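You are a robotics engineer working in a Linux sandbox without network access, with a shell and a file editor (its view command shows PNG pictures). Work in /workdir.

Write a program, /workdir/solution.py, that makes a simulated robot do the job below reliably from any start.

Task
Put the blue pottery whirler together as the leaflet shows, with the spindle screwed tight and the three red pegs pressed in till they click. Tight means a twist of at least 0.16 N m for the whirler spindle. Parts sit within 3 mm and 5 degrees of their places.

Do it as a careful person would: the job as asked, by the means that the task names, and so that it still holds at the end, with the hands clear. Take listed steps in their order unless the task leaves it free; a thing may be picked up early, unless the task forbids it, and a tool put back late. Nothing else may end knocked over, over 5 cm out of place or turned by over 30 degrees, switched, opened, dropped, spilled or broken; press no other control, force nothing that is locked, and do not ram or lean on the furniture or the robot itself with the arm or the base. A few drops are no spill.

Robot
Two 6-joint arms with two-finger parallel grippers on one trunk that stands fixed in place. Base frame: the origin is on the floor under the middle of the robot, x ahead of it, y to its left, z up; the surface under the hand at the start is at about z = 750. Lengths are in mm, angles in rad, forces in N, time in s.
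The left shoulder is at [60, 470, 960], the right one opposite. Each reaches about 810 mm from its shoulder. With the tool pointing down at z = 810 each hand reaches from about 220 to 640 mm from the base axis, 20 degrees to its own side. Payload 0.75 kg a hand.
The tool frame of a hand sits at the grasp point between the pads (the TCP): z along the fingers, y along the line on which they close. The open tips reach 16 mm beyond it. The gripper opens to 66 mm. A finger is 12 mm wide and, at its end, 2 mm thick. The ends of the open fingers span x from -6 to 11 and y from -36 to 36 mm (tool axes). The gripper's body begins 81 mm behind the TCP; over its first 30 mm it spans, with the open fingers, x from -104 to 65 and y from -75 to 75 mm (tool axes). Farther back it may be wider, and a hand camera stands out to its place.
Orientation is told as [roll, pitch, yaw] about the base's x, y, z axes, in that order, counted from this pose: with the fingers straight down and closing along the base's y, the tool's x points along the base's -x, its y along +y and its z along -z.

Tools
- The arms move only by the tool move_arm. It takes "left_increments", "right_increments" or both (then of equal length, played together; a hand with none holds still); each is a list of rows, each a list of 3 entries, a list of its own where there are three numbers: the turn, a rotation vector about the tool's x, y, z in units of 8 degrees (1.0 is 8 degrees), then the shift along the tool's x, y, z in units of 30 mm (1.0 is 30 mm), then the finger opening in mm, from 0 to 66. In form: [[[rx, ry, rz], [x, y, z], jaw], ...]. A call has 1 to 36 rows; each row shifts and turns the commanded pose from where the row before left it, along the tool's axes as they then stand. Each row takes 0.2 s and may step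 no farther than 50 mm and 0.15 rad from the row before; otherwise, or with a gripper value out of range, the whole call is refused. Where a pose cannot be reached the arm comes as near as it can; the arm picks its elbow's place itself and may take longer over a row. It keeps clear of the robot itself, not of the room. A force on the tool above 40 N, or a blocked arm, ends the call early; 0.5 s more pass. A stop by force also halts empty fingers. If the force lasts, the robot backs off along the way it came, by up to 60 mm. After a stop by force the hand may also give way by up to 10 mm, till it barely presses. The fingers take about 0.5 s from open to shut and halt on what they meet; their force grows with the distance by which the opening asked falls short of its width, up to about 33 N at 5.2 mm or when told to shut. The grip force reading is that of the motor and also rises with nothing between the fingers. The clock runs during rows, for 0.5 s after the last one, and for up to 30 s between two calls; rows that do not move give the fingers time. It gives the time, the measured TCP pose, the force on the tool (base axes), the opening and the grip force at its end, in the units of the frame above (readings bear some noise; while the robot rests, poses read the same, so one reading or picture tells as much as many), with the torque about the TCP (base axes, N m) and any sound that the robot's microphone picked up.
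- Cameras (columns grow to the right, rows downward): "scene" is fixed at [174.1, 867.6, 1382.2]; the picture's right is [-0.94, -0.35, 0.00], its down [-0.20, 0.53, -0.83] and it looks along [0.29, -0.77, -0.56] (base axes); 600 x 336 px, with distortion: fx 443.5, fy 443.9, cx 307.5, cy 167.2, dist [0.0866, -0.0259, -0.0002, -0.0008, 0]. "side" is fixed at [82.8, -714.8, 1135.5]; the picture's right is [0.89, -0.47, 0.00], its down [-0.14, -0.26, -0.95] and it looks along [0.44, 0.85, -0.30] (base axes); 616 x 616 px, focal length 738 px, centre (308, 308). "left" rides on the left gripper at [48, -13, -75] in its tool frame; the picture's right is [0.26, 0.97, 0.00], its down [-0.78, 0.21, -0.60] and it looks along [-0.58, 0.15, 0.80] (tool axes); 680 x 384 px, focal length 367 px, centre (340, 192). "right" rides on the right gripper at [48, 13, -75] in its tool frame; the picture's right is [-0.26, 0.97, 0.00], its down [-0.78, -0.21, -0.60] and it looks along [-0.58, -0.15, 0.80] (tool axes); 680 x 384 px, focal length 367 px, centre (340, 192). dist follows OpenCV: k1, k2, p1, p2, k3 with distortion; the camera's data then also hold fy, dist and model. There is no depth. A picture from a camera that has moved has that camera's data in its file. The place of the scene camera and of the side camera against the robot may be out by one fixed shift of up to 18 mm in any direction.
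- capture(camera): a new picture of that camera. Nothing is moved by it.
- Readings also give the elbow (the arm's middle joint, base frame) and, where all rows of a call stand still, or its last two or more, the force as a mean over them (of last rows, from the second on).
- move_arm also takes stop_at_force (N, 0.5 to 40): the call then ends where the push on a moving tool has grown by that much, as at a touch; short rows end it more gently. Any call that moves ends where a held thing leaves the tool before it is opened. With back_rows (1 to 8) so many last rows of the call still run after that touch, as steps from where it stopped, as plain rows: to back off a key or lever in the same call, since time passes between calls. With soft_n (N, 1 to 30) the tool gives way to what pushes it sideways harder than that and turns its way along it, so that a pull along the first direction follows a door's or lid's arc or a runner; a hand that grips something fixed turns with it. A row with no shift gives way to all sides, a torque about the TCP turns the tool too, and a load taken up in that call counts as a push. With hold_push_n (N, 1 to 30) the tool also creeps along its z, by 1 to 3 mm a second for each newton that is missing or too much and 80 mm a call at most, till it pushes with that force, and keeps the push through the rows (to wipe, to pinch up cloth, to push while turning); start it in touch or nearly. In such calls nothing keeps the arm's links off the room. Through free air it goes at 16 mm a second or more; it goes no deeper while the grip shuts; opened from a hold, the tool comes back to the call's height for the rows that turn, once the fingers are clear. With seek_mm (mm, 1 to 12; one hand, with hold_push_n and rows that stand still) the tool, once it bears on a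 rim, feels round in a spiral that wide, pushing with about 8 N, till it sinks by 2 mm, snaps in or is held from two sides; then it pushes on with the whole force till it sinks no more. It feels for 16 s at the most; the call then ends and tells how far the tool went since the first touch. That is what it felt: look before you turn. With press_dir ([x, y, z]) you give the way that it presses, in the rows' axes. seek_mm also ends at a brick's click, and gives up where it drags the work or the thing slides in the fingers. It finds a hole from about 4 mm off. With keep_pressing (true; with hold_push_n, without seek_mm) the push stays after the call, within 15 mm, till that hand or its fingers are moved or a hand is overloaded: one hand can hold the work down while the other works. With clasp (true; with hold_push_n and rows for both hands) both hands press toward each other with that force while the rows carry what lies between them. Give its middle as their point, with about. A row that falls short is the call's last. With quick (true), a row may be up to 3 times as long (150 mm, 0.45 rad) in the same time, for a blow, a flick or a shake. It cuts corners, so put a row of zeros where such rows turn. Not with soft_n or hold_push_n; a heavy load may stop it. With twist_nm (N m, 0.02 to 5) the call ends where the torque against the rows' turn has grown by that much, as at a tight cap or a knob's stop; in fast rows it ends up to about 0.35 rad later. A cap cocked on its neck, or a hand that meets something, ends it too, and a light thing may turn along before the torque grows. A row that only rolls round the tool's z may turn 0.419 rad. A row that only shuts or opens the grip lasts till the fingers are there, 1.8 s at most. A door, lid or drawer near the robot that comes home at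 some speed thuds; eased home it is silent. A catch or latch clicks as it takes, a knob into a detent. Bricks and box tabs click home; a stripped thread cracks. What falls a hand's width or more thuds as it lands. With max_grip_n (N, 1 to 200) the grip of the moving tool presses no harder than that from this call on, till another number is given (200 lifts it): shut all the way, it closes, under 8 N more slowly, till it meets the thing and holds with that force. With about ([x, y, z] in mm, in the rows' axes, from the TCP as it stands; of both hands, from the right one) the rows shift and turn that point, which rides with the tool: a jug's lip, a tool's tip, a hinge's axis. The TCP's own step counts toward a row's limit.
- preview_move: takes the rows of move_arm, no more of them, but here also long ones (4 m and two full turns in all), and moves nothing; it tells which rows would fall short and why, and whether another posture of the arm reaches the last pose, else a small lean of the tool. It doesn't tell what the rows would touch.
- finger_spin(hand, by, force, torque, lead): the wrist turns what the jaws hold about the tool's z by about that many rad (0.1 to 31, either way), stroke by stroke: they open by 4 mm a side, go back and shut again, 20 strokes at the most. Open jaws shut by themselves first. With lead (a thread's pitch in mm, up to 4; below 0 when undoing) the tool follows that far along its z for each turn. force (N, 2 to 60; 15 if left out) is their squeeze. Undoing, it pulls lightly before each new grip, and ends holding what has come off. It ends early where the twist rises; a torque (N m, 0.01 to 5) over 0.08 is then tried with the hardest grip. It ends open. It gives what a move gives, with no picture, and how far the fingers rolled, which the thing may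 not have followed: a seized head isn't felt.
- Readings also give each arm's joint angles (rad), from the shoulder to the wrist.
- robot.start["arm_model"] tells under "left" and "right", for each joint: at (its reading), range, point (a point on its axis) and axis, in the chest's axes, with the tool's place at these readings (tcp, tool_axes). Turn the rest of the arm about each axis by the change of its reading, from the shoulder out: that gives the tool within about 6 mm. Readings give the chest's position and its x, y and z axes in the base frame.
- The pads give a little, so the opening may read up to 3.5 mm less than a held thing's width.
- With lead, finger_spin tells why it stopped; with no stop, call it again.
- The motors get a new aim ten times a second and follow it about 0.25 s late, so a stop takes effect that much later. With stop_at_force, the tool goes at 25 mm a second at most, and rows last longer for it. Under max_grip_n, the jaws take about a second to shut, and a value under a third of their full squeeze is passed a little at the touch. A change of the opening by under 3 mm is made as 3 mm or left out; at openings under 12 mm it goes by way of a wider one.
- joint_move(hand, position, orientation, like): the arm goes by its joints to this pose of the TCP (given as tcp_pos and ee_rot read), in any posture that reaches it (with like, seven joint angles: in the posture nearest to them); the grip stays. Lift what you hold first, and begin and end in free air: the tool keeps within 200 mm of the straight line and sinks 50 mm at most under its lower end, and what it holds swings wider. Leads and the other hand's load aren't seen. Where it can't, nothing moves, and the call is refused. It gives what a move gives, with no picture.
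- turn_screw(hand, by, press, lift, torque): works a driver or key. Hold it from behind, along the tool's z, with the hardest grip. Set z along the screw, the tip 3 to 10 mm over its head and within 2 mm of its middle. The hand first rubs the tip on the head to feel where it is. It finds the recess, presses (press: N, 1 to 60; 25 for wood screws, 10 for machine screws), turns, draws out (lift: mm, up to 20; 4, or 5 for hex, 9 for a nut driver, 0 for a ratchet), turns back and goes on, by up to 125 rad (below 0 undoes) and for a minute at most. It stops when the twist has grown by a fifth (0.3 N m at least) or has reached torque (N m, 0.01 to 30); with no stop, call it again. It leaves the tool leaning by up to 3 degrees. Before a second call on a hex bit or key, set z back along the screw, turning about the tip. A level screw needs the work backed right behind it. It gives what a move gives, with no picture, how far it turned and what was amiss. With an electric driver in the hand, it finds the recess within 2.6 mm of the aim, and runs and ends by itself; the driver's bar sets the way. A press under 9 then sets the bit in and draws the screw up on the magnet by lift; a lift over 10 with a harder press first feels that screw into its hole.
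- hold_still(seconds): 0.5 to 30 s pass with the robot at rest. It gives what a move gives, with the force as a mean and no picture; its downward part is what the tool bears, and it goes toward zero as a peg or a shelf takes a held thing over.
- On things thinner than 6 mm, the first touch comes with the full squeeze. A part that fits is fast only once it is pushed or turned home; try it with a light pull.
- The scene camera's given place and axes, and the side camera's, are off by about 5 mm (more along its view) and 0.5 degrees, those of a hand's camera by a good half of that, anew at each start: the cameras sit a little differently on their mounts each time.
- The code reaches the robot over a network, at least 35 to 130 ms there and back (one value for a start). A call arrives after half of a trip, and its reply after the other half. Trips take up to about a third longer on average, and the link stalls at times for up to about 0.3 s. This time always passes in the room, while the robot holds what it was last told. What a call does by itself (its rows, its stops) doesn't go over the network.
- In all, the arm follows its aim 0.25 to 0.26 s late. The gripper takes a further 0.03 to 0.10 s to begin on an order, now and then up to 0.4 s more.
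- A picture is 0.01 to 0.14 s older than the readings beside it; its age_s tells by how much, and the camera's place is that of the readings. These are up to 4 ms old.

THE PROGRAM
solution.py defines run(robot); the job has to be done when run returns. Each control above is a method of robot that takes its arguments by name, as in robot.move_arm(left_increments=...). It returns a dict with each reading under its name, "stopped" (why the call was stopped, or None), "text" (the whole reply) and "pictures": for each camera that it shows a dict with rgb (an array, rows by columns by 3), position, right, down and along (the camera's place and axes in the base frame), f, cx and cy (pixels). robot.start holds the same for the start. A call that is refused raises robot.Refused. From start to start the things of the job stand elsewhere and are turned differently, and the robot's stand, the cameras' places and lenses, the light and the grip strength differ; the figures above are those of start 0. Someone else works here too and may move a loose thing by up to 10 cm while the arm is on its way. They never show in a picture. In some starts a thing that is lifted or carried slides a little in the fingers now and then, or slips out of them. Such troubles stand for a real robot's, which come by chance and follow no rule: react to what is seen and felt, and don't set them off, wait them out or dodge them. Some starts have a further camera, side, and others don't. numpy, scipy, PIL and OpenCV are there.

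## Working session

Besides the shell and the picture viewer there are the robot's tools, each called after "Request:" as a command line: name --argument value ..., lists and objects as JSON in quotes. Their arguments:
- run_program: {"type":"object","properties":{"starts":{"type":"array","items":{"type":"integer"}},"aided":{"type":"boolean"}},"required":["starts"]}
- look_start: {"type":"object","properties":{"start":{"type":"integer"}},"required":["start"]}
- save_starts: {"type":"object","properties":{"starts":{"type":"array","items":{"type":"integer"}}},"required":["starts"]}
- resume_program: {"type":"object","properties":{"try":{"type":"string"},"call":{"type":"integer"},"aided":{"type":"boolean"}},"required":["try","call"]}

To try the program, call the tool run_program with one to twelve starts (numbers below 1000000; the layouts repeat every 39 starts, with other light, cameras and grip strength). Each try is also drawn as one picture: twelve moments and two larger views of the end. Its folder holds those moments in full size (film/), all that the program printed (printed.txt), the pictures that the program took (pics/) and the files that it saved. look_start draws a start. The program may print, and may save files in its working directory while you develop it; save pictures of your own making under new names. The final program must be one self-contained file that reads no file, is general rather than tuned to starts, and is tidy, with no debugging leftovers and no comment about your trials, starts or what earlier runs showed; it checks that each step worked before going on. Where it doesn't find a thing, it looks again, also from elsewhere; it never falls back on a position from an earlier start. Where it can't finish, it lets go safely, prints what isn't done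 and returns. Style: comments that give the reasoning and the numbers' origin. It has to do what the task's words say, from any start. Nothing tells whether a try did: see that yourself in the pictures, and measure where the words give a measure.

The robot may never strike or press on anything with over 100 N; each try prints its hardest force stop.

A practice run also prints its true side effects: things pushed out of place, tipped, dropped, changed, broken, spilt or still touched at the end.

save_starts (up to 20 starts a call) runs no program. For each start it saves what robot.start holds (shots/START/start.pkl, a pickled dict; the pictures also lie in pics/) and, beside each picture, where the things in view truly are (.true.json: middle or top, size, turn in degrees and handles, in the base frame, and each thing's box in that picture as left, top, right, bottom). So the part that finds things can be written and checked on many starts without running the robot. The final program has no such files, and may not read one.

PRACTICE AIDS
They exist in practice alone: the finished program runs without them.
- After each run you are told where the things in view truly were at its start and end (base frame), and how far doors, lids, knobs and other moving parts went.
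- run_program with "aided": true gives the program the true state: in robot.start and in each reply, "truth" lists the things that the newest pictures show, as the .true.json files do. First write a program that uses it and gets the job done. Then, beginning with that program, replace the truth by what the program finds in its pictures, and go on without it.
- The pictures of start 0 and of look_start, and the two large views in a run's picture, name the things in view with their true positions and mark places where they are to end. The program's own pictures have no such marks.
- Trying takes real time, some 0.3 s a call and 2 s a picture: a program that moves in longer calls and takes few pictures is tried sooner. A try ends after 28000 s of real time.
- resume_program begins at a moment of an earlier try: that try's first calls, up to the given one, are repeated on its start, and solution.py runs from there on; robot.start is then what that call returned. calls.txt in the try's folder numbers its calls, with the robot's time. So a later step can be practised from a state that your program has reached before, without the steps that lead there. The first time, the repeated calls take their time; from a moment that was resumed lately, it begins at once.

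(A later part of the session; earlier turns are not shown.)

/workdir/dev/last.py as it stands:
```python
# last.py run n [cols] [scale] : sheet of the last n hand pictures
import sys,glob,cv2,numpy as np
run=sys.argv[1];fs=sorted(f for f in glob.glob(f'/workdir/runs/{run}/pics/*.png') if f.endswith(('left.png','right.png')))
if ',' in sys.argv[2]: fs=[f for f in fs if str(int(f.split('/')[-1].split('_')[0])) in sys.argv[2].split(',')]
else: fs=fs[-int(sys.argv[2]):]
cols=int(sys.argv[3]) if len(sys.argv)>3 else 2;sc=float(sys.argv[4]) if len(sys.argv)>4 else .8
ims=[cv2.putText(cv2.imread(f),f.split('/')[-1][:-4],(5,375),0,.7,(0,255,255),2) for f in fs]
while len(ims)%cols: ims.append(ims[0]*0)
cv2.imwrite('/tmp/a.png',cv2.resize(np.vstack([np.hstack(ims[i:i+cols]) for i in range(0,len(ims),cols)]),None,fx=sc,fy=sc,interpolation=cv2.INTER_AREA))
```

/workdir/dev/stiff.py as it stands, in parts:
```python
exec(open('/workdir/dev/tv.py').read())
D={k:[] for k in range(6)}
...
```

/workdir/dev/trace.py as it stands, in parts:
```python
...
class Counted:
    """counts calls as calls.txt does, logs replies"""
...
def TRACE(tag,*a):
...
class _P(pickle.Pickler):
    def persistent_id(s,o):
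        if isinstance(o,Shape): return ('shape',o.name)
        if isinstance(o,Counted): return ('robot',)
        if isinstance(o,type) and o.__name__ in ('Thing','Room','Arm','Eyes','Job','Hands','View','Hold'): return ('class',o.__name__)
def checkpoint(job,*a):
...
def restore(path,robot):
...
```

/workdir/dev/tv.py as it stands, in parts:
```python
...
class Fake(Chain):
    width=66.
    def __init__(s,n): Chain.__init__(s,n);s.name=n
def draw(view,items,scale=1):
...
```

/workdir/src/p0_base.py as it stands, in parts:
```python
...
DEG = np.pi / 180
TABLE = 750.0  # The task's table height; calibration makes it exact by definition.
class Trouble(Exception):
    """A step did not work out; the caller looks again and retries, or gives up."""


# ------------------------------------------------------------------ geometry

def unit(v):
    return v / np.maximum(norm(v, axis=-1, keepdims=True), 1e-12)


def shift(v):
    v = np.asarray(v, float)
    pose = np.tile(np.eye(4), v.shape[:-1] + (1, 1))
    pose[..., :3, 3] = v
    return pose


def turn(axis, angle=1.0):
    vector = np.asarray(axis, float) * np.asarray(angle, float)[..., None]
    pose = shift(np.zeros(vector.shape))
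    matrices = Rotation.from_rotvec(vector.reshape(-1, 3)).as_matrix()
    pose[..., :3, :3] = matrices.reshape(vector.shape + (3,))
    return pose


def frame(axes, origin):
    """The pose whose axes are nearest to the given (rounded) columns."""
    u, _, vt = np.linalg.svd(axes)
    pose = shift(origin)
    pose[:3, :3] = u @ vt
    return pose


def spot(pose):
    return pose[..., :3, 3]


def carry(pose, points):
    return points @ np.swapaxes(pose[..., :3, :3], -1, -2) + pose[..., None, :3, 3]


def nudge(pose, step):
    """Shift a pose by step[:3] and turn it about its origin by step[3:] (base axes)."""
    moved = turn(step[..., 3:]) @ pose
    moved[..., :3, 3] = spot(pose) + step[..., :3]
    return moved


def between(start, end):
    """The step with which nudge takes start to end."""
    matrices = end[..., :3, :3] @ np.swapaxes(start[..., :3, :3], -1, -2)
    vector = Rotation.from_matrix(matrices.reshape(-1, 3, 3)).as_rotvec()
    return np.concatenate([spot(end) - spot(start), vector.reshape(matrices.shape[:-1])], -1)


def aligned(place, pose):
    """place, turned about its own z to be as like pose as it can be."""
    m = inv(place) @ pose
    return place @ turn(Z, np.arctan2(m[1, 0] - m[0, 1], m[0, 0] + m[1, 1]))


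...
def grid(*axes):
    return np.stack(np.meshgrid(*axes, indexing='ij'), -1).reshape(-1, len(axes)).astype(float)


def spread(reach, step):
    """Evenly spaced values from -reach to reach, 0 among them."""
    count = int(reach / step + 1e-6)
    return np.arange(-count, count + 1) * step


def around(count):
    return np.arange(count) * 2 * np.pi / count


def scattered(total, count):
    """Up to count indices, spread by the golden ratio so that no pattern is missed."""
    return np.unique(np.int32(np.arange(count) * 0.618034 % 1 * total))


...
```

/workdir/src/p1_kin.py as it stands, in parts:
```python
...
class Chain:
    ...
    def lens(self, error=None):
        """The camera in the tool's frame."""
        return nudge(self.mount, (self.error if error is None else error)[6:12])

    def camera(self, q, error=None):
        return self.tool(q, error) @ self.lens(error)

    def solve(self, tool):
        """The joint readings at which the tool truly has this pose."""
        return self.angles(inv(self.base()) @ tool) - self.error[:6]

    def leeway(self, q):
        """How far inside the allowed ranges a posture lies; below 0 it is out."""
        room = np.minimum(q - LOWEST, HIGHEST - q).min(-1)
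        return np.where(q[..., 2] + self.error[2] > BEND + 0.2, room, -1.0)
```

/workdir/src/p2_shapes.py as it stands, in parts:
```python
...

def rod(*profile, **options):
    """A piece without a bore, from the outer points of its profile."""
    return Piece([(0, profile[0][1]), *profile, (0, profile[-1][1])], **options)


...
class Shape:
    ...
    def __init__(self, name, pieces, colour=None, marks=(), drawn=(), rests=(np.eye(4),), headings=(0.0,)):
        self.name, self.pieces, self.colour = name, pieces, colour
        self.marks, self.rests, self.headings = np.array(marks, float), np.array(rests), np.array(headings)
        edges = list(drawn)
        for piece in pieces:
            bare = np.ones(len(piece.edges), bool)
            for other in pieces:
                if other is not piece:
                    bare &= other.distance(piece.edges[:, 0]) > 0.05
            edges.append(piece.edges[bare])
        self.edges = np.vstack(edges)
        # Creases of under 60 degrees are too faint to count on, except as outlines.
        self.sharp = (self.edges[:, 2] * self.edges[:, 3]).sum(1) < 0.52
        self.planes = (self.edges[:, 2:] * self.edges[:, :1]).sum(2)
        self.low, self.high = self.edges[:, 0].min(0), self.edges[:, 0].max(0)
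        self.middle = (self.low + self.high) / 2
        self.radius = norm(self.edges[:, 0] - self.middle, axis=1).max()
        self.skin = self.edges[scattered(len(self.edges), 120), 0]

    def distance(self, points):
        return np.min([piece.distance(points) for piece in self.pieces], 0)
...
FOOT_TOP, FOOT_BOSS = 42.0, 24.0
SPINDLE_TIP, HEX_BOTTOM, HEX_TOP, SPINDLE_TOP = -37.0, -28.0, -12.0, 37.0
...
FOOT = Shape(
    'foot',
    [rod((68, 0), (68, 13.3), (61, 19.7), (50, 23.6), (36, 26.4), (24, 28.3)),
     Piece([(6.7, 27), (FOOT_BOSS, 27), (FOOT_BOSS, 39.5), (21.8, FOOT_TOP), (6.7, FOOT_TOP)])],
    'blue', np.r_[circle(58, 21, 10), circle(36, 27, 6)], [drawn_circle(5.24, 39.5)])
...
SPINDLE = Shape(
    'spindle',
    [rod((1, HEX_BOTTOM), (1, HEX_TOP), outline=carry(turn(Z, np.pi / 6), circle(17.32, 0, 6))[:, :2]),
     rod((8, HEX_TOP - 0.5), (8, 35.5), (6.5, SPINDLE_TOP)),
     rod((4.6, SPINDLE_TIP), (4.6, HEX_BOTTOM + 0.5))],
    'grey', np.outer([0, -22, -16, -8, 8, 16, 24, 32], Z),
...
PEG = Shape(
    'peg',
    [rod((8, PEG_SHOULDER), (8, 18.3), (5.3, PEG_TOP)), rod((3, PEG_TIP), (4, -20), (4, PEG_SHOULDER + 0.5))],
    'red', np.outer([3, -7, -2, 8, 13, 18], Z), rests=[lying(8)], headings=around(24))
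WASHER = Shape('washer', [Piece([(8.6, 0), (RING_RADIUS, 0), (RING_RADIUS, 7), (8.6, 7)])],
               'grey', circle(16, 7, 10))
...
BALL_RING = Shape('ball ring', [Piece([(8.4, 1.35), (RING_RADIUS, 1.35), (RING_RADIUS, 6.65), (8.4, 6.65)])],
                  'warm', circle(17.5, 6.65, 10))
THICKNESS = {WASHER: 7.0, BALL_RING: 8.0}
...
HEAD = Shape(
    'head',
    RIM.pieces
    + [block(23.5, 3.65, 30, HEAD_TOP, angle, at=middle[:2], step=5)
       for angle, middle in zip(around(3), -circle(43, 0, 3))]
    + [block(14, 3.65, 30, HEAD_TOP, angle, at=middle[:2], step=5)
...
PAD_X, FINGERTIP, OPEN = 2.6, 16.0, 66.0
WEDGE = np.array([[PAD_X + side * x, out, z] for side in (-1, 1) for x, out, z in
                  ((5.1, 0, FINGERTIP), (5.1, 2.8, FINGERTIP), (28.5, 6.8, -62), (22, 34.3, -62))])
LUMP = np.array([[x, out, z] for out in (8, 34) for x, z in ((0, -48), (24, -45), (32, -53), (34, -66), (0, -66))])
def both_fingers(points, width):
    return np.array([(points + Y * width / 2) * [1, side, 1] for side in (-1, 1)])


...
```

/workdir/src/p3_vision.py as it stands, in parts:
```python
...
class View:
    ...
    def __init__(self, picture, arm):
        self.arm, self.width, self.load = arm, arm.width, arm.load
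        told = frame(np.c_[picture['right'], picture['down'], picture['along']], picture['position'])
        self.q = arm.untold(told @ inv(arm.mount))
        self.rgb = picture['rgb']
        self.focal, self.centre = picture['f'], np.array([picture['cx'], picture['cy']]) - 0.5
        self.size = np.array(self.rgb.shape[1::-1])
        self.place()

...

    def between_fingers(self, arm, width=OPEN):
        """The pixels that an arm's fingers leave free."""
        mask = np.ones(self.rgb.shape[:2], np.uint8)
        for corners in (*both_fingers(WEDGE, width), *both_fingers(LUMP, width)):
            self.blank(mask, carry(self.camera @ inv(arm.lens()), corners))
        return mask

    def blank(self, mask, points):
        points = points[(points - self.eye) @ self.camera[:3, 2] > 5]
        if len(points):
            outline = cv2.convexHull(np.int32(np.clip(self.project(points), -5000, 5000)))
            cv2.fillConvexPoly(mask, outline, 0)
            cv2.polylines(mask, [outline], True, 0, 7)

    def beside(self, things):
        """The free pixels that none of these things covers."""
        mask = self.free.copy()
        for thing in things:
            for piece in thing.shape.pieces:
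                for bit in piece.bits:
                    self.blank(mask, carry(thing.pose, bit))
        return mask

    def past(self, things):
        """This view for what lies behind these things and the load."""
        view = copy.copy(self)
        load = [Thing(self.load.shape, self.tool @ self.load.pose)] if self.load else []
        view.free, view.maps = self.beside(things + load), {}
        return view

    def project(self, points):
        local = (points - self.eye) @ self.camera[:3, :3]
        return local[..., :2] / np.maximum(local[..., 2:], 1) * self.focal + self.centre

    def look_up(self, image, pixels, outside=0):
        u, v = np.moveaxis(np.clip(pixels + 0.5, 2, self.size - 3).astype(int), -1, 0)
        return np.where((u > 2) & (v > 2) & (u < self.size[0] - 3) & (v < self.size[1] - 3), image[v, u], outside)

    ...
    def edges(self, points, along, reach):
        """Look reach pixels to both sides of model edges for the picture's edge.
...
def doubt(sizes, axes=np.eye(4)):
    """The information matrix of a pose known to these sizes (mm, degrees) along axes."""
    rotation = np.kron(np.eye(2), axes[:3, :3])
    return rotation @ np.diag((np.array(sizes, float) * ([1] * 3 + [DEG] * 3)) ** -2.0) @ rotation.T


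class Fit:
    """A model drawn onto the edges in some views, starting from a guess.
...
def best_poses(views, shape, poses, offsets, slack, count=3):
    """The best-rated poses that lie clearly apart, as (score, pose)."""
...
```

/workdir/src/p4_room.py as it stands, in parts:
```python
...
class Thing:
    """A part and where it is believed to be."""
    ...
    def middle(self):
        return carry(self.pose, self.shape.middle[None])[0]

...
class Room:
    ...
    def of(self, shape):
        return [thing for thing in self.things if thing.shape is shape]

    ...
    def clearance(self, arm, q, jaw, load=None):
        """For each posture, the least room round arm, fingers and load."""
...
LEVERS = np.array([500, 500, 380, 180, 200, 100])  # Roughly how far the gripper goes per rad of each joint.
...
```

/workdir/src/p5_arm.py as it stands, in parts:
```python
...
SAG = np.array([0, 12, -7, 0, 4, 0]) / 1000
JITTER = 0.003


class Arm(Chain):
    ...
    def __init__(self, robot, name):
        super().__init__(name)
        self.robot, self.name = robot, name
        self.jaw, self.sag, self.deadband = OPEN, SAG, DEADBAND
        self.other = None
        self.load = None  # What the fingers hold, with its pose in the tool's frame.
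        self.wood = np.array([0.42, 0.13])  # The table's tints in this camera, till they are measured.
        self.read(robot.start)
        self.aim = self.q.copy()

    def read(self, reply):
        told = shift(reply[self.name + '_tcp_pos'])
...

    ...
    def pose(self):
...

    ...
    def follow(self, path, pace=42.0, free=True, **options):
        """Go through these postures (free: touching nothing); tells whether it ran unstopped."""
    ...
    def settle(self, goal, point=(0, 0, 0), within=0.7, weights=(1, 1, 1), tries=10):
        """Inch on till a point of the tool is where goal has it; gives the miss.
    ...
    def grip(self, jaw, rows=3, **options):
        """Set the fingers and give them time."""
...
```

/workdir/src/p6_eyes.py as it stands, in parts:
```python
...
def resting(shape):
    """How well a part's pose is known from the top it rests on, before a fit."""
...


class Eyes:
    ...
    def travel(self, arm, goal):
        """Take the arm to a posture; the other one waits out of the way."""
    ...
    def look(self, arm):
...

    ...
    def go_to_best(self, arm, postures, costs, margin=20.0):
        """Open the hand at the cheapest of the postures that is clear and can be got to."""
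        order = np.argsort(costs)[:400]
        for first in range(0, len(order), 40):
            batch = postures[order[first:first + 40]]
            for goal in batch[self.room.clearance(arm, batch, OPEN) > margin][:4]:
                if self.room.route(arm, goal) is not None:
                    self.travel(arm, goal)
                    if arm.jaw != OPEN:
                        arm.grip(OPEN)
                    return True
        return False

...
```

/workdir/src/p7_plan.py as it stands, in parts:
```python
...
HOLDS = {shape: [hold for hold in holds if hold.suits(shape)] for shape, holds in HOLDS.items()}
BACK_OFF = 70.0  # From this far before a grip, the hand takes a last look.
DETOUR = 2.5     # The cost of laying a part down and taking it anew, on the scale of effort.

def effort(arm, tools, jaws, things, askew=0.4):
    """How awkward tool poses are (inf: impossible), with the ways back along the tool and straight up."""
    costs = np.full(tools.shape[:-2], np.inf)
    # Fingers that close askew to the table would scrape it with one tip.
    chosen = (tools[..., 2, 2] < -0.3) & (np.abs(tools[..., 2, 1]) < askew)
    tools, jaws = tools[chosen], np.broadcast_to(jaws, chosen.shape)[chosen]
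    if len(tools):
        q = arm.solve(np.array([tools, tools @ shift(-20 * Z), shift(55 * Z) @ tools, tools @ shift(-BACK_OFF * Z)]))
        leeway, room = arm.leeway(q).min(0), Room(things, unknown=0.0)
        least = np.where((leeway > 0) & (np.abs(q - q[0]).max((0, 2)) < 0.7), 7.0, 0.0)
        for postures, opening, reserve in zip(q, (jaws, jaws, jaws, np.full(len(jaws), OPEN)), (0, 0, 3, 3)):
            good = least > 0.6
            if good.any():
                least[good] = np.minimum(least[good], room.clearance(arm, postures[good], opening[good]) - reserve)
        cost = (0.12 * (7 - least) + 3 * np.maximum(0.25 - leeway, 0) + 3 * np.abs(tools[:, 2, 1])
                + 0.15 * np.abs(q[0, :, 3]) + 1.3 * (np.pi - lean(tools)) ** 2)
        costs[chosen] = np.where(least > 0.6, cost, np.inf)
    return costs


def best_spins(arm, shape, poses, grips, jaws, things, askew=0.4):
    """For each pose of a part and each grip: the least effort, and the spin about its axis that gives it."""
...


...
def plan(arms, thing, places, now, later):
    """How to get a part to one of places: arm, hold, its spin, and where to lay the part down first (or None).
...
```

```bash
cd /workdir; python3 - <<'E'
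p='/workdir/src/p7_plan.py';s=open(p).read()
s=s.replace("BACK_OFF = 70.0  # From this far before a grip, the hand takes a last look.\nDETOUR = 2.5     # The cost",
"LAST_LOOK = shift([14, 0, -70])  # From here, in the frame of a grip, the part shows whole.\nDETOUR = 2.5  # The cost")
s=s.replace("tools @ shift(-BACK_OFF * Z)]","tools @ LAST_LOOK]")
open(p,'w').write(s)

p='/workdir/src/p3_vision.py';s=open(p).read()
a=s.index("    def between_fingers");b=s.index("    def blank")
s=s[:a]+'''    def between_fingers(self, arm, width=OPEN, load=None):
        """The pixels that an arm's fingers, and what they hold, leave free in its camera."""
        mask, tool = np.ones(self.rgb.shape[:2], np.uint8), self.camera @ inv(arm.lens())
        for corners in (*both_fingers(WEDGE, width), *both_fingers(LUMP, width)):
            self.blank(mask, carry(tool, corners))
        for bit in load.shape.bits if load else []:
            self.blank(mask, carry(tool @ load.pose, bit))
        return mask

'''+s[b:]
a=s.index("    def beside");b=s.index("    def project")
s=s[:a]+'''    def beside(self, things):
        """The free pixels that neither the load nor any of these things covers."""
        mask = self.between_fingers(self.arm, self.width, self.load)
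        for thing in things:
            for bit in thing.shape.bits:
                self.blank(mask, carry(thing.pose, bit))
        return mask

    def past(self, things):
        """This view, for what lies behind the load and these things."""
        view = copy.copy(self)
        view.free, view.maps = self.beside(things), {}
        return view

'''+s[b:]
s=s.replace("self.arm, self.width, self.load = arm, arm.width, arm.load","self.arm, self.width, self.load = arm, arm.width, copy.copy(arm.load)")
open(p,'w').write(s)
p='/workdir/src/p2_shapes.py';s=open(p).read()
s=s.replace("        self.skin = self.edges[scattered(len(self.edges), 120), 0]\n","        self.skin = self.edges[scattered(len(self.edges), 120), 0]\n        self.bits = [bit for piece in pieces for bit in piece.bits]\n")
open(p,'w').write(s)
p='/workdir/src/p5_arm.py';s=open(p).read()
s=s.replace("JITTER = 0.003\n","JITTER = 0.003\nSTIFFNESS = np.array([43, 265, 227, 10.4, 37, 13]) * 1000.0  # N mm per rad.\n")
s=s.replace("        self.load = None  # What the fingers hold, with its pose in the tool's frame.\n","        self.load = self.hold = None  # What the fingers hold (its pose in the tool's frame), and how.\n")
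s+='''    def bend(self, force, point):
        """How far beyond the joints their aims must lie for a point of the tool to push with this force."""
        levers = between(self.pose @ shift(point), self.tool(self.q + 1e-4 * np.eye(6)) @ shift(point)) / 1e-4
        return levers[:, :3] @ force / STIFFNESS


'''
s=s.replace("**options)\n\n\n    def bend","**options)\n\n    def bend")
open(p,'w').write(s)
p='/workdir/dev/tv.py';s=open(p).read()
s=s.replace("    width=66.\n","    width=66.;load=None\n")
open(p,'w').write(s)
E
cat > src/p8_hands.py <<'E'
# ------------------------------------------------------ taking and laying down

class Hands(Eyes):
    """Takes parts up, lowers them onto things and lets them go."""

    def line(self, arm, goal, pace=20.0, **options):
        """Move the tool straight to a pose."""
        start = arm.pose
        step = between(start, goal)
        shares = np.linspace(0, 1, 2 + int(norm(step[:3]) / 28))[1:]
        if not arm.follow(arm.solve(nudge(start, np.outer(shares, step))), pace, **options):
            raise Trouble(arm.reply['stopped'])

    def besides(self, thing):
        return [other for other in self.room.things if other is not thing]

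    @staticmethod
    def refit(thing, view, reach=8.0, turns=(0.0,), prior=None):
        """Fit a standing or lying part to a new view, near where it was."""
        poses = nudge(thing.pose, np.outer(turns, np.eye(6)[5]))
        offsets = grid(spread(reach, 1.3), spread(reach, 1.3), [0])
        guess = best_poses([view], thing.shape, poses, offsets, 1.2, 1)[0][1]
        return Fit(thing.shape, guess, [view], resting(thing.shape) if prior is None else prior, 2)

    def take(self, arm, thing, hold, spin):
        """Look at a part from close by, grip it and lift it."""
        arm.jaw = OPEN
        self.travel(arm, arm.solve(thing.pose @ spin @ hold.entry @ LAST_LOOK))
        turns = spread(12, 6) * DEG if thing.shape in (PEG, SPINDLE, HEAD) else [0.0]
        fit = self.refit(thing, self.look(arm), turns=turns)
        TRACE('before', thing, fit)
        if fit.match < 0.5 or fit.tint < 0.45:
            raise Missing(thing)
        thing.pose = fit.pose if thing.shape is HEAD else aligned(fit.pose, thing.pose)
        goal = thing.pose @ spin @ hold.entry
        arm.jaw = hold.jaw
        self.line(arm, goal @ shift(-18 * Z))
        miss = arm.settle(goal @ shift(-14 * Z), hold.pad, 1.3)
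        TRACE('near', miss[:3])
        self.line(arm, goal @ shift(-1 * Z), 8)
        miss = arm.settle(goal, hold.pad, 1.3, tries=3)
        TRACE('at', miss[:3], arm.force)
        arm.grip(0, 4)
        TRACE('gripped', arm.width, between(arm.pose, goal)[:3], arm.force)
        self.room.things.remove(thing)
        # Where the hand has missed its aim, the part lies off it the other way, except between the pads.
        off = spot(inv(arm.pose) @ goal) * [1, 0, 1]
        arm.load, arm.hold, arm.bare_sag = Thing(thing.shape, shift(off) @ inv(spin @ hold.tool)), hold, arm.sag
        arm.load.part = thing
        self.check_grip(arm)
        self.line(arm, shift(55 * Z) @ arm.pose)
        TRACE('lifted', arm.width, arm.force, (arm.aim - arm.q) * 1000)
        self.check_grip(arm)

    @staticmethod
    def check_grip(arm):
        # The pads give by up to 3.5, and a hexagon may turn from its corners onto its flats.
        if not -7 < arm.width - arm.hold.thickness < 3.5:
            raise Trouble(f'the {arm.load.shape.name} is not between the fingers')

    @staticmethod
    def see_load(arm, view):
        """Fit the held part to a view. The pads fix it sideways; between them it may have slid or swung."""
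        load, pad = arm.load, arm.hold.pad
        poses = view.tool @ shift(pad) @ turn(Y, spread(16, 4) * DEG) @ shift(-pad) @ load.pose
        offsets = grid(spread(7, 1), [0], spread(6, 1.5)) @ view.tool[:3, :3].T
        guess = best_poses([view], load.shape, poses, offsets, 0.8, 1)[0][1]
        fit = Fit(load.shape, guess, [view], doubt([3, 0.5, 3, 1, 6, 1], view.tool), 1.5)
        TRACE('load', load, inv(view.tool) @ fit.pose, fit)
        if fit.match < 0.45:
            raise Trouble(f'the {load.shape.name} does not lie in the fingers as it should')
        load.pose = view.load.pose = inv(view.tool) @ fit.pose

    def best_put(self, arm, places):
        """The one of places that the load is best put at, spun as suits the hand."""
        costs, spins = best_spins(arm, arm.load.shape, places, [inv(arm.load.pose)], [arm.hold.jaw], self.room.things)
        if np.isinf(costs.min(initial=np.inf)):
            raise Trouble(f'no way to put the {arm.load.shape.name} down')
        return places[costs.argmin()] @ spins[costs.argmin(), 0]

    def hover(self, arm, place, height, point, within):
        """Bring a point of the load exactly over its place."""
        goal = shift(height * Z) @ place @ inv(arm.load.pose)
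        miss = arm.settle(goal, carry(arm.load.pose, np.array([point]))[0], within, (1, 1, 0.35))
        TRACE('hover', height, miss[:3])

    def lower(self, arm, place, low, step=4.0):
        """Step the load down till it is at low over its place or sinks no more; gives its height."""
        def height():
            return spot(arm.pose @ arm.load.pose)[2] - spot(place)[2]

        stalls = 0
        while height() > low and stalls < 3:
            before = height()
            # A stalled step is repeated a little longer, which pushes a few newtons harder.
            self.line(arm, shift((max(before - step, low - 2) - 2 * stalls) * Z) @ place @ inv(arm.load.pose), 10, free=False)
            stalls = stalls + 1 if height() > before - 0.7 else 0
            TRACE('lower', spot(arm.pose @ arm.load.pose) - spot(place), arm.force, arm.width, arm.reply['text'].split('sound')[1:])
        return height()

    def let_go(self, arm, pose):
        """Open the fingers, note the part at pose, and back off along the tool."""
        thing, tool = arm.load.part, arm.pose
        arm.grip(arm.hold.jaw, 4)
        thing.pose, arm.load, arm.sag = pose, None, arm.bare_sag
        self.room.things.append(thing)
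        TRACE('released', between(tool, arm.pose)[:3])
        self.line(arm, tool @ shift(-24 * Z), 12)
        arm.jaw = OPEN
        self.line(arm, tool @ LAST_LOOK)

    def lay_down(self, arm, rests):
        """Lay the load on the table, in the handiest of these poses."""
        rest = self.best_put(arm, rests)
        self.travel(arm, arm.solve(shift(50 * Z) @ rest @ inv(arm.load.pose)))
        self.check_grip(arm)
        self.line(arm, shift(14 * Z) @ rest @ inv(arm.load.pose))
        self.lower(arm, rest, 0.0, 7)
        held = arm.pose @ arm.load.pose
        self.let_go(arm, shift((spot(held) - spot(rest)) * [1, 1, 0]) @ rest)


E
cat >> src/p0_base.py <<'E'
E
python3 - <<'E'
p='/workdir/src/p0_base.py';s=open(p).read()
s=s.replace('''gives up."""
''','''gives up."""


class Missing(Trouble):
    """A part is not where it was."""

    def __init__(self, thing):
        super().__init__(f'the {thing.shape.name} is not where it was')
        self.thing = thing
''',1)
open(p,'w').write(s)
E
cat > src/p9_job.py <<'E'
# -------------------------------------------------------------------- the job

# Heights over the table in the finished whirler: each part rests on the one below.
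SPINDLE_SEAT = FOOT_TOP - HEX_BOTTOM
SHAFT_TOP = SPINDLE_SEAT + SPINDLE_TOP


class Job(Hands):
    """The steps of the leaflet."""

    def __init__(self, robot):
        super().__init__(robot)
        self.stack = []  # The parts that are on the foot.
        self.head = None

    def seat(self, height):
        return shift(spot(self.foot.pose) + height * Z)

    def look_at_whirler(self, arm, near):
        """Look at the whirler from a posture near this one, past whatever the hand holds."""
        mark = self.head or self.foot
        q = near + self.chance.normal(size=(3000, 6)) * 75 / LEVERS
        q = q[arm.leeway(q) > 0.02]
        view, cameras = self.views[-1], arm.camera(q)
        local = carry(inv(cameras), carry(mark.pose, mark.shape.skin[::2]))
        pixels = local[..., :2] / np.maximum(local[..., 2:], 1) * view.focal + view.centre
        shown = view.look_up(view.between_fingers(arm, arm.width if arm.load else OPEN, arm.load), pixels).mean(1)
        sight = spot(cameras) - mark.middle
        costs = (-4 * shown + norm(sight, axis=1) / 150 + np.abs(unit(sight)[:, 2] - 0.75) * 2
                 + np.abs((q - near) * LEVERS).max(1) / 250)
        if not self.go_to_best(arm, q, costs):
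            raise Trouble('no place to see the whirler from')
        view = self.look(arm)
        if arm.load:
            self.check_grip(arm)
            self.see_load(arm, view)
        self.see_whirler(view)
        return view

    def see_whirler(self, view):
        """Bring the places of the foot and all that is on it up to date."""
        if self.head:
            fit = self.refit(self.head, view.past([]), 6, spread(60, 3) * DEG, doubt([10, 10, 1.5, 1, 1, 15]))
        else:
            level = Thing(FOOT, shift(np.r_[self.foot.middle[:2], TABLE]))
            fit = self.refit(level, view.past(self.stack), 6)
        TRACE('whirler', self.head or self.foot, fit)
        if fit.match < 0.5 or fit.tint < 0.45:
            raise Missing(self.foot)
        mark = self.head or self.foot
        step = between(mark.pose, fit.pose) * [1, 1, 1, 0, 0, mark is self.head]
        change = nudge(mark.pose, step) @ inv(mark.pose)
        for thing in [self.foot] + self.stack:
            thing.pose = (change if thing.shape in (HEAD, PEG) else shift(step[:3])) @ thing.pose

    def fetch(self, thing, places):
        """Take a part in a grip that suits one of places, laying it down first if need be; gives the arm."""
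        for _ in range(4):
            arm, hold, spin, rest = plan(self.arms, thing, places, self.besides(thing), self.besides(thing))
            self.take(arm, thing, hold, spin)
            if rest is None:
                return arm
            self.lay_down(arm, rest[None])
        raise Trouble(f'no good grip on the {thing.shape.name}')

    def bring_over(self, arm, places, entry, point):
        """Hold the load just over where it meets the whirler, entry above its place; gives that place."""
        place = self.best_put(arm, places())
        self.look_at_whirler(arm, arm.solve(shift((entry + 40) * Z) @ place @ inv(arm.load.pose)))
        place = self.best_put(arm, places())
        self.travel(arm, arm.solve(shift((entry + 22) * Z) @ place @ inv(arm.load.pose)))
        self.hover(arm, place, entry + 12, point, 2.0)
        self.check_grip(arm)
        self.see_load(arm, self.look(arm))
        place = aligned(place, arm.pose @ arm.load.pose)
        self.hover(arm, place, entry + 4, point, 0.7)
        return place

    def slip_on(self, thing, height):
        """Slide a ring or the head down the shaft to this height."""
        def places():
            return self.seat(height)[None] @ turn(Z, around(18)[:3] if thing.shape is HEAD else [0.0])

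        arm = self.fetch(thing, places())
        entry = SHAFT_TOP - height
        place = self.bring_over(arm, places, entry, (0, 0, 0))
        self.lower(arm, place, entry - 8)
        left = self.lower(arm, place, 1.5, 12)
        TRACE('left', left)
        self.let_go(arm, place)
        self.stack.append(thing)
        if thing.shape is HEAD:
            self.head = thing
        view = self.look(arm)
        self.see_whirler(view)
        TRACE('check', thing, Fit(thing.shape, thing.pose, [view], doubt([1, 1, 2, 2, 2, 10]), 2))
E
python3 - <<'E'
p='/workdir/src/p6_eyes.py';s=open(p).read()
s=s.replace('''        """Open the hand at the cheapest of the postures that is clear and can be got to."""''','''        """Go to the cheapest of the postures that is clear and can be got to; an empty hand opens there."""''')
s=s.replace("self.room.clearance(arm, batch, OPEN) > margin","self.room.clearance(arm, batch, OPEN, arm.load) > margin")
s=s.replace("if arm.jaw != OPEN:","if arm.jaw != OPEN and not arm.load:")
open(p,'w').write(s)
E
cat > dev/e13.py <<'E'
def run(robot):
    robot=Counted(robot)
    e=restore('/workdir/runs/016_start0/state_130.pkl',robot);e.__class__=Job;e.head=None
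    sp=e.room.of(SPINDLE)[0];e.stack=[sp]
    for a in e.arms: a.hold=None
    e.see_whirler(e.look(e.left))
    W=e.room.of(WASHER);h=58
    for t in (W[0],e.room.of(BALL_RING)[0],W[1],e.room.of(HEAD)[0]):
        e.slip_on(t,h);h+=THICKNESS.get(t.shape,0)
        TRACE('step',e)
E
sed -i "s/'Hands','View','Hold')/'Hands','View','Hold','Job')/" dev/trace.py
./build.sh dev/e13.py
```

```text
(no output)
```

Request:
resume_program --try "runs/016_start0" --call 130

```text
start 0: the program ran to its end; ended at 515 s after 188 calls; force stops 0; side effects: none; picture: runs/018_start0/film.png
truly, at the start (base frame, mm): bearing washer middle [360.0, -115.0, 779.0], turned 90.0 degrees; ball ring middle [435.0, -115.0, 780.0], turned 90.0 degrees; bearing washer middle [510.0, -115.0, 779.0], turned 90.0 degrees; spoked whirler head middle [488.0, 314.0, 770.0], turned -133.0 degrees; whirler spindle middle [315.0, -166.0, 763.0], turned 85.0 degrees; centring peg middle [334.0, 22.0, 758.0], turned -149.0 degrees; centring peg middle [316.0, 171.0, 758.0], turned -140.0 degrees; centring peg middle [641.0, -187.0, 758.0], turned 162.0 degrees; whirler parts board middle [450.0, -85.0, 765.0], turned -90.0 degrees; cast whirler foot middle [460.0, 115.0, 771.0], turned -90.0 degrees
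truly, at the end (base frame, mm): bearing washer middle [459.0, 116.0, 811.0], turned 117.0 degrees; ball ring middle [459.0, 115.0, 819.0], turned 9.0 degrees; bearing washer middle [459.0, 116.0, 826.0], turned 40.0 degrees; spoked whirler head middle [459.0, 115.0, 850.0], turned 170.0 degrees; whirler spindle middle [459.0, 116.0, 821.0], turned 111.0 degrees; centring peg middle [334.0, 22.0, 758.0], turned -149.0 degrees; centring peg middle [316.0, 171.0, 758.0], turned -140.0 degrees; centring peg middle [641.0, -187.0, 758.0], turned 162.0 degrees; cast whirler foot middle [459.0, 116.0, 771.0], turned -90.0 degrees; whirler parts board middle [447.0, -83.0, 765.0], turned -91.0 degrees; leaflet middle [756.0, 176.0, 883.0], turned -84.0 degrees
```

```bash
cd /workdir; cut -c1-200 runs/018_start0/trace.txt | sed 's/\[ */[/g; s/  */ /g'
```

```text
#130 t0 c1 restore left [-2.07 3.71 -4.68 -2.5 1.7 16.33] 0.00 None
#130 t0 c1 restore right [-1. 4.51 -4.48 2.07 5.03 -1.83] 0.00 None
#131 t0 c1 whirler <foot [461.24 110.21 750. ] z[0. 0. 1.]> [foot [459.92 110.22 750.15] z[0. 0. 1.] m0.97 v0.44 t0.95]
#131 t0 c3 plan <washer [358.56 -118.27 775.66] z[0. -0. 1.]> 1.00 left H(w38 jaw52 h4 tilt24 c0.0) P[0. 0. 0.]z[0. 0. 1.] None
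#133 t304 c3 before <washer [358.56 -118.27 775.66] z[0. -0. 1.]> [washer [357.61 -117.63 775.28] z[-0. -0. 1.] m0.53 v1.00 t0.98]
#137 t308 c3 near [-0.43 -0.52 0.81]
#139 t310 c3 at [-0.32 0.65 0.5 ] [-3.3 6.5 1.1]
#140 t312 c3 gripped 37.00 [-0.48 1.44 -0.03] [2.2 -3.4 0.5]
#141 t313 c3 lifted 37.00 [-0.1 -1.8 -3.7] [5.83 -58.44 47.4 18.98 -32.58 -27.79]
#143 t318 c4 load <washer [5.4 -0. 14.63] z[-0.41 0. -0.91]> P[3.11 0.17 15.43]z[-0.35 0. -0.94] [washer [434.27 240.77 862.06] z[-0.3 -0.52 0.8 ] m0.57 v0.82 t0.97]
#143 t318 c4 whirler <foot [459.92 110.22 750.15] z[0. 0. 1.]> [foot [459.73 110.65 749.87] z[0. -0. 1.] m0.91 v0.42 t0.98]
#150 t327 c4 hover 61.00 [0.35 -0.48 2.88]
#151 t327 c4 load <washer [3.11 0.17 15.43] z[-0.35 0. -0.94]> P[1.8 0.02 18.07]z[-0.34 -0. -0.94] [washer [461.04 109.57 864.11] z[-0.04 0.01 1. ] m0.52 v0.85 t0.97]
#161 t335 c4 hover 53.00 [0.85 0.02 1.49]
#162 t336 c4 lower [-1.42 -1.26 47.54] [-7.4 5.7 2.4] 36.60 []
#163 t337 c4 lower [1.14 -1.95 45.01] [0.8 -0.1 3.9] 36.60 []
#164 t338 c4 lower [1.73 -1.15 43.32] [5.7 -4.9 3.6] 36.60 []
#165 t338 c4 lower [1.47 -1.49 40.57] [-1.3 1.3 1.2] 36.60 []
#166 t339 c4 lower [1.69 -1.15 30.41] [6.2 -4.4 4.3] 36.60 []
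#167 t340 c4 lower [1.93 -0.92 20.52] [2.1 -1.1 3.3] 36.60 []
#168 t341 c4 lower [1.7 -1.35 12.55] [3. -1.5 3.8] 36.60 []
#169 t342 c4 lower [2.59 -1.12 3.79] [0.5 -0.4 3. ] 36.60 []
#170 t343 c4 lower [1.72 -1.21 2.25] [-3. 2.9 2.3] 36.60 []
#171 t343 c4 lower [1.77 -1.19 1.92] [-3.7 3.4 2. ] 36.60 []
#172 t344 c5 lower [1.78 -1.06 -1.63] [6.1 -3.4 3.4] 36.60 []
#172 t344 c5 left -1.63
#173 t346 c5 released [0.01 0.5 -0.41]
#176 t350 c5 whirler <foot [459.73 110.65 749.87] z[0. 0. 1.]> [foot [459.87 111.01 750.16] z[-0. 0. 1.] m0.87 v0.37 t0.97]
#176 t350 c5 check <washer [459.87 111.01 808.16] z[0. 0. 1.]> [washer [459.63 111.06 806.9 ] z[-0.01 -0.01 1. ] m0.50 v1.00 t0.83]
#176 t350 c5 step <<run_path>.Job object at 0x7f4842592270>
#176 t350 c6 plan <ball ring [433.45 -119.24 777.71] z[0. 0. 1.]> 1.51 left H(w38 jaw52 h4 tilt32 c0.0) P[0. 0. 0.]z[0. 0. 1.] None
#178 t354 c6 before <ball ring [433.45 -119.24 777.71] z[0. 0. 1.]> [ball ring [431.82 -117.24 776.59] z[0. -0. 1.] m0.84 v1.00 t0.98]
#184 t359 c6 near [-0.75 0.02 -0.92]
#188 t363 c6 at [-0.53 1.31 -2.33] [-0.2 1. 2.5]
#189 t364 c6 gripped 37.00 [-0.51 1.21 -1.74] [1.2 -3.2 3.8]
#190 t366 c6 lifted 37.00 [0.8 -1.4 -6.2] [4.32 -52.1 35.73 17.67 -22.75 -14.95]
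#192 t370 c7 load <ball ring [6.73 0. 15.71] z[-0.53 -0. -0.85]> P[6.18 -0.12 17.38]z[-0.52 -0. -0.85] [ball ring [469.99 260.11 878.63] z[0.09 -0.75 0.66] m0.87 v0.85 t0.88]
#192 t370 c7 whirler <foot [459.87 111.01 750.16] z[0. 0. 1.]> [foot [460.29 110.03 750.04] z[-0. -0. 1.] m0.90 v0.48 t0.94]
#203 t383 c7 hover 54.00 [2.88 -0.45 2.6 ]
#204 t383 c7 load <ball ring [6.18 -0.12 17.38] z[-0.52 -0. -0.85]> P[6.18 -0.11 17.36]z[-0.52 -0.01 -0.85] [ball ring [458.01 110.43 866.39] z[0. 0.01 1. ] m0.85 v0.85 t0.92]
#214 t392 c7 hover 46.00 [-0.08 0.25 0.6 ]
#215 t392 c7 lower [0.97 0.42 41.27] [-11.4 6.6 0.1] 36.60 []
#216 t393 c7 lower [-0.39 0.6 35.63] [2.1 1.4 3.2] 36.60 []
#217 t394 c7 lower [-0.65 0.68 31.72] [1.5 -0.4 2.4] 36.60 []
#218 t395 c7 lower [-0.42 0.39 17.67] [-1. 0.9 2.6] 36.60 []
#219 t396 c7 lower [-0.36 0.57 3.62] [1.9 -0.8 2.8] 36.60 []
#220 t397 c7 lower [-0.26 0.43 -0.49] [0.9 0.4 4.1] 36.30 []
#220 t397 c7 left -0.49
#221 t399 c7 released [0.31 -0. -1.19]
#224 t402 c7 whirler <foot [460.29 110.03 750.04] z[0. 0. 1.]> [foot [460.68 111.32 750.14] z[-0. 0. 1.] m0.95 v0.30 t0.95]
#224 t402 c7 check <ball ring [460.68 111.32 815.14] z[0. 0. 1.]> [ball ring [460.72 111.02 814.35] z[-0.01 -0.01 1. ] m0.68 v1.00 t0.98]
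#224 t402 c7 step <<run_path>.Job object at 0x7f4842592270>
#224 t402 c9 plan <washer [507.97 -120.17 776.03] z[-0. -0. 1.]> 1.88 right H(w38 jaw52 h4 tilt40 c0.0) P[0. 0. 0.]z[0. 0. 1.] None
#227 t413 c9 before <washer [507.97 -120.17 776.03] z[-0. -0. 1.]> [washer [506.6 -121.14 775.36] z[-0. -0. 1.] m0.56 v1.00 t0.98]
#230 t416 c9 near [0.05 -0.29 -0.02]
#232 t418 c9 at [-0.1 -0.19 0.53] [5.1 2.3 -0.9]
#233 t420 c9 gripped 35.60 [0.66 -0.02 0.86] [3.3 1.5 -0.4]
#234 t421 c9 lifted 35.60 [0.9 -0.4 -5.9] [4.65 -22.68 -8.59 -3.25 1.5 0.38]
#237 t426 c9 load <washer [4.44 0. 13.9 ] z[-0.64 0. -0.77]> P[0.95 -0.25 19.71]z[-0.62 -0.01 -0.78] [washer [462.99 -40.32 877.95] z[-0.53 0.63 0.57] m0.62 v0.81 t0.88]
#237 t426 c9 whirler <foot [460.68 111.32 750.14] z[0. 0. 1.]> [foot [460.14 110.63 750.47] z[-0. 0. 1.] m0.93 v0.56 t0.98]
#240 t432 c9 hover 46.00 [-0.92 1.09 -0.38]
#241 t432 c9 load <washer [0.95 -0.25 19.71] z[-0.62 -0.01 -0.78]> P[2.94 -0.24 15.26]z[-0.64 0. -0.77] [washer [457.94 105.85 871.98] z[0. 0.03 1. ] m0.65 v0.78 t0.96]
#249 t439 c10 hover 38.00 [0.03 0.13 0.76]
#250 t440 c10 lower [-1.63 0.54 32.74] [9.6 14.9 -3. ] 35.60 []
#251 t441 c10 lower [-0.44 0.19 31.46] [-1.1 -3. 3.1] 35.60 []
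#252 t442 c10 lower [-0.33 0.14 31.35] [-6.8 -11.8 0.7] 35.60 []
#253 t443 c10 lower [0.12 0.65 31.45] [-7.7 -11.1 3. ] 35.60 []
#254 t444 c10 lower [0.99 1.25 31.68] [-6.6 -11.1 6.3] 35.60 []
#255 t444 c10 lower [1.27 1.3 31.49] [-9.6 -16.7 9.4] 35.60 []
#256 t445 c10 lower [1.38 1.5 31.38] [-6.3 -9.1 10.5] 35.60 []
#257 t446 c10 lower [1.95 2.05 30.5 ] [-1.7 -3. 12.2] 35.60 []
#258 t447 c10 lower [1.95 2.03 30.62] [2.9 1.7 10.5] 35.60 []
#259 t447 c10 lower [1.79 2.07 30.61] [0.7 1.1 11.4] 35.60 []
#260 t448 c10 lower [1.93 2.19 30.32] [-1.9 -4. 11.4] 35.60 []
#260 t448 c10 left 30.32
#261 t450 c10 released [-1.44 -1.64 -13.63]
#264 t453 c10 whirler <foot [460.14 110.63 750.47] z[0. 0. 1.]> [foot [460.31 110.42 749.99] z[-0. 0. 1.] m0.84 v0.07 t0.83]
#264 t453 c10 check <washer [460.31 110.42 822.99] z[0. 0. 1.]> [washer [460.47 110.17 822.76] z[-0. -0. 1.] m0.29 v0.97 t0.07]
#264 t453 c10 step <<run_path>.Job object at 0x7f4842592270>
#264 t453 c10 plan <head [492. 308.81 750.01] z[-0. 0. 1.]> 0.00 left H(w42 jaw54 h40 tilt0 c0.0) P[0. 0. 0.]z[0. 0. 1.] None
#267 t461 c10 before <head [492. 308.81 750.01] z[-0. 0. 1.]> [head [492.22 308.99 749.17] z[-0. -0. 1.] m0.75 v0.66 t0.97]
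#278 t471 c11 near [0.52 0.71 0.24]
#282 t475 c11 at [-0.32 -0.06 -0.87] [-3.3 1.5 -2.8]
#283 t476 c11 gripped 41.20 [-0.25 -0.44 -1.26] [-3.8 1.4 -0.4]
#284 t478 c11 lifted 41.20 [0.8 -0.7 -8.8] [-0.8 -16.41 -36.29 -5.98 13.13 -24.94]
#286 t483 c12 load <head [3.1 0. 49.76] z[-0. 0. -1.]> P[3.36 0.12 49.23]z[-0.01 -0.01 -1. ] [head [380.06 13.75 796.18] z[0.17 0.09 0.98] m0.66 v0.50 t0.97]
#286 t483 c12 whirler <foot [460.31 110.42 749.99] z[0. 0. 1.]> [foot [459.93 111.85 749.39] z[0. 0. 1.] m0.92 v0.30 t0.96]
#289 t489 c12 hover 39.00 [0.06 0.07 -0.11]
#290 t489 c12 load <head [3.36 0.12 49.23] z[-0.01 -0.01 -1. ]> P[3.71 0.17 49.21]z[-0.02 -0.02 -1. ] [head [459.79 111.96 868.6 ] z[0.04 -0.01 1. ] m0.68 v0.50 t0.97]
#300 t498 c13 hover 31.00 [-0.73 0.5 -2.48]
#301 t499 c13 lower [4.22 1.4 30.76] [13.7 -10.2 -4.7] 40.90 []
#302 t500 c13 lower [2.88 0.65 28.87] [13.8 -10.9 -4.4] 40.90 []
#303 t500 c13 lower [2.2 -0.29 27.09] [8.8 -6.1 -3.8] 40.90 []
#304 t501 c13 lower [1.91 -0.09 25.69] [0.8 -0.1 -3.2] 40.90 []
#305 t502 c13 lower [1.43 -1.08 24.09] [3. -1.9 0.7] 40.90 []
#306 t503 c13 lower [1.13 -1.19 22.8 ] [1.7 -0.9 -0.6] 40.90 []
#307 t504 c13 lower [1.21 -0.82 21.49] [0.4 -1. -0.9] 40.90 []
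#308 t504 c13 lower [0.6 -0.26 19.16] [-1.3 0.8 -2.4] 40.90 []
#309 t505 c13 lower [1.31 -0.62 18.68] [-1.9 0.1 -1.6] 40.90 []
#310 t506 c13 lower [1.44 -1.13 11.38] [-1.3 -0.7 -0.2] 40.90 []
#311 t507 c13 lower [1.22 -1.41 3.26] [-1.1 0.9 0.4] 40.90 []
#312 t508 c13 lower [1.12 -1.11 2.15] [0.8 -1.4 -1.1] 40.90 []
#313 t508 c13 lower [1.12 -1.11 1.75] [1.2 -1. -0.1] 40.90 []
#314 t509 c13 lower [1.06 -1.41 0.96] [1.5 -2.4 1.1] 40.90 []
#314 t509 c13 left 0.96
#315 t512 c13 released [0.39 -0.11 -0.2 ]
#318 t515 c13 whirler <head [459.93 111.85 829.39] z[0. 0. 1.]> [head [460.12 110.29 829.14] z[-0.01 -0. 1. ] m0.79 v0.64 t0.90]
#318 t515 c13 check <head [460.12 110.29 829.14] z[0. 0. 1.]> [head [460.13 110.29 829.13] z[-0.01 -0. 1. ] m0.79 v0.64 t0.90]
#318 t515 c13 step <<run_path>.Job object at 0x7f4842592270>
```

View /workdir/runs/018_start0/film.png

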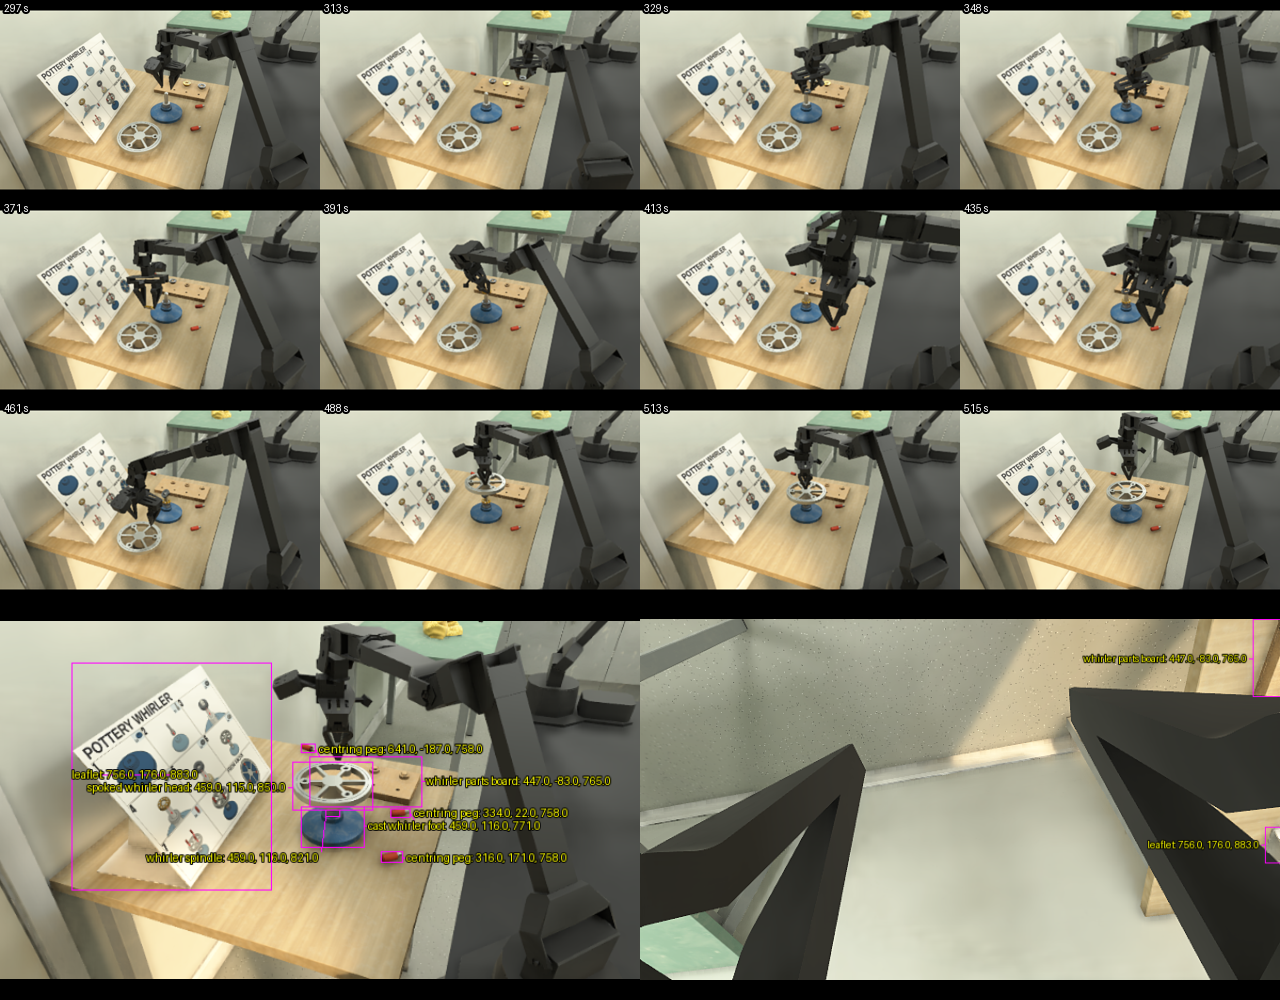

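```bash
cd /workdir; ls runs/018_start0/pics | grep png | tail -24 | tr '\n' ' '; python3 dev/last.py 018_start0 17 3 .7
```

```text
163_left.png 164_left.png 166_left.png 177_left.png 185_left.png 212_left.png 214_left.png 229_left.png 241_left.png 262_left.png 266_right.png 276_right.png 280_right.png 304_right.png 308_left.png 327_left.png 332_left.png 361_left.png 
```

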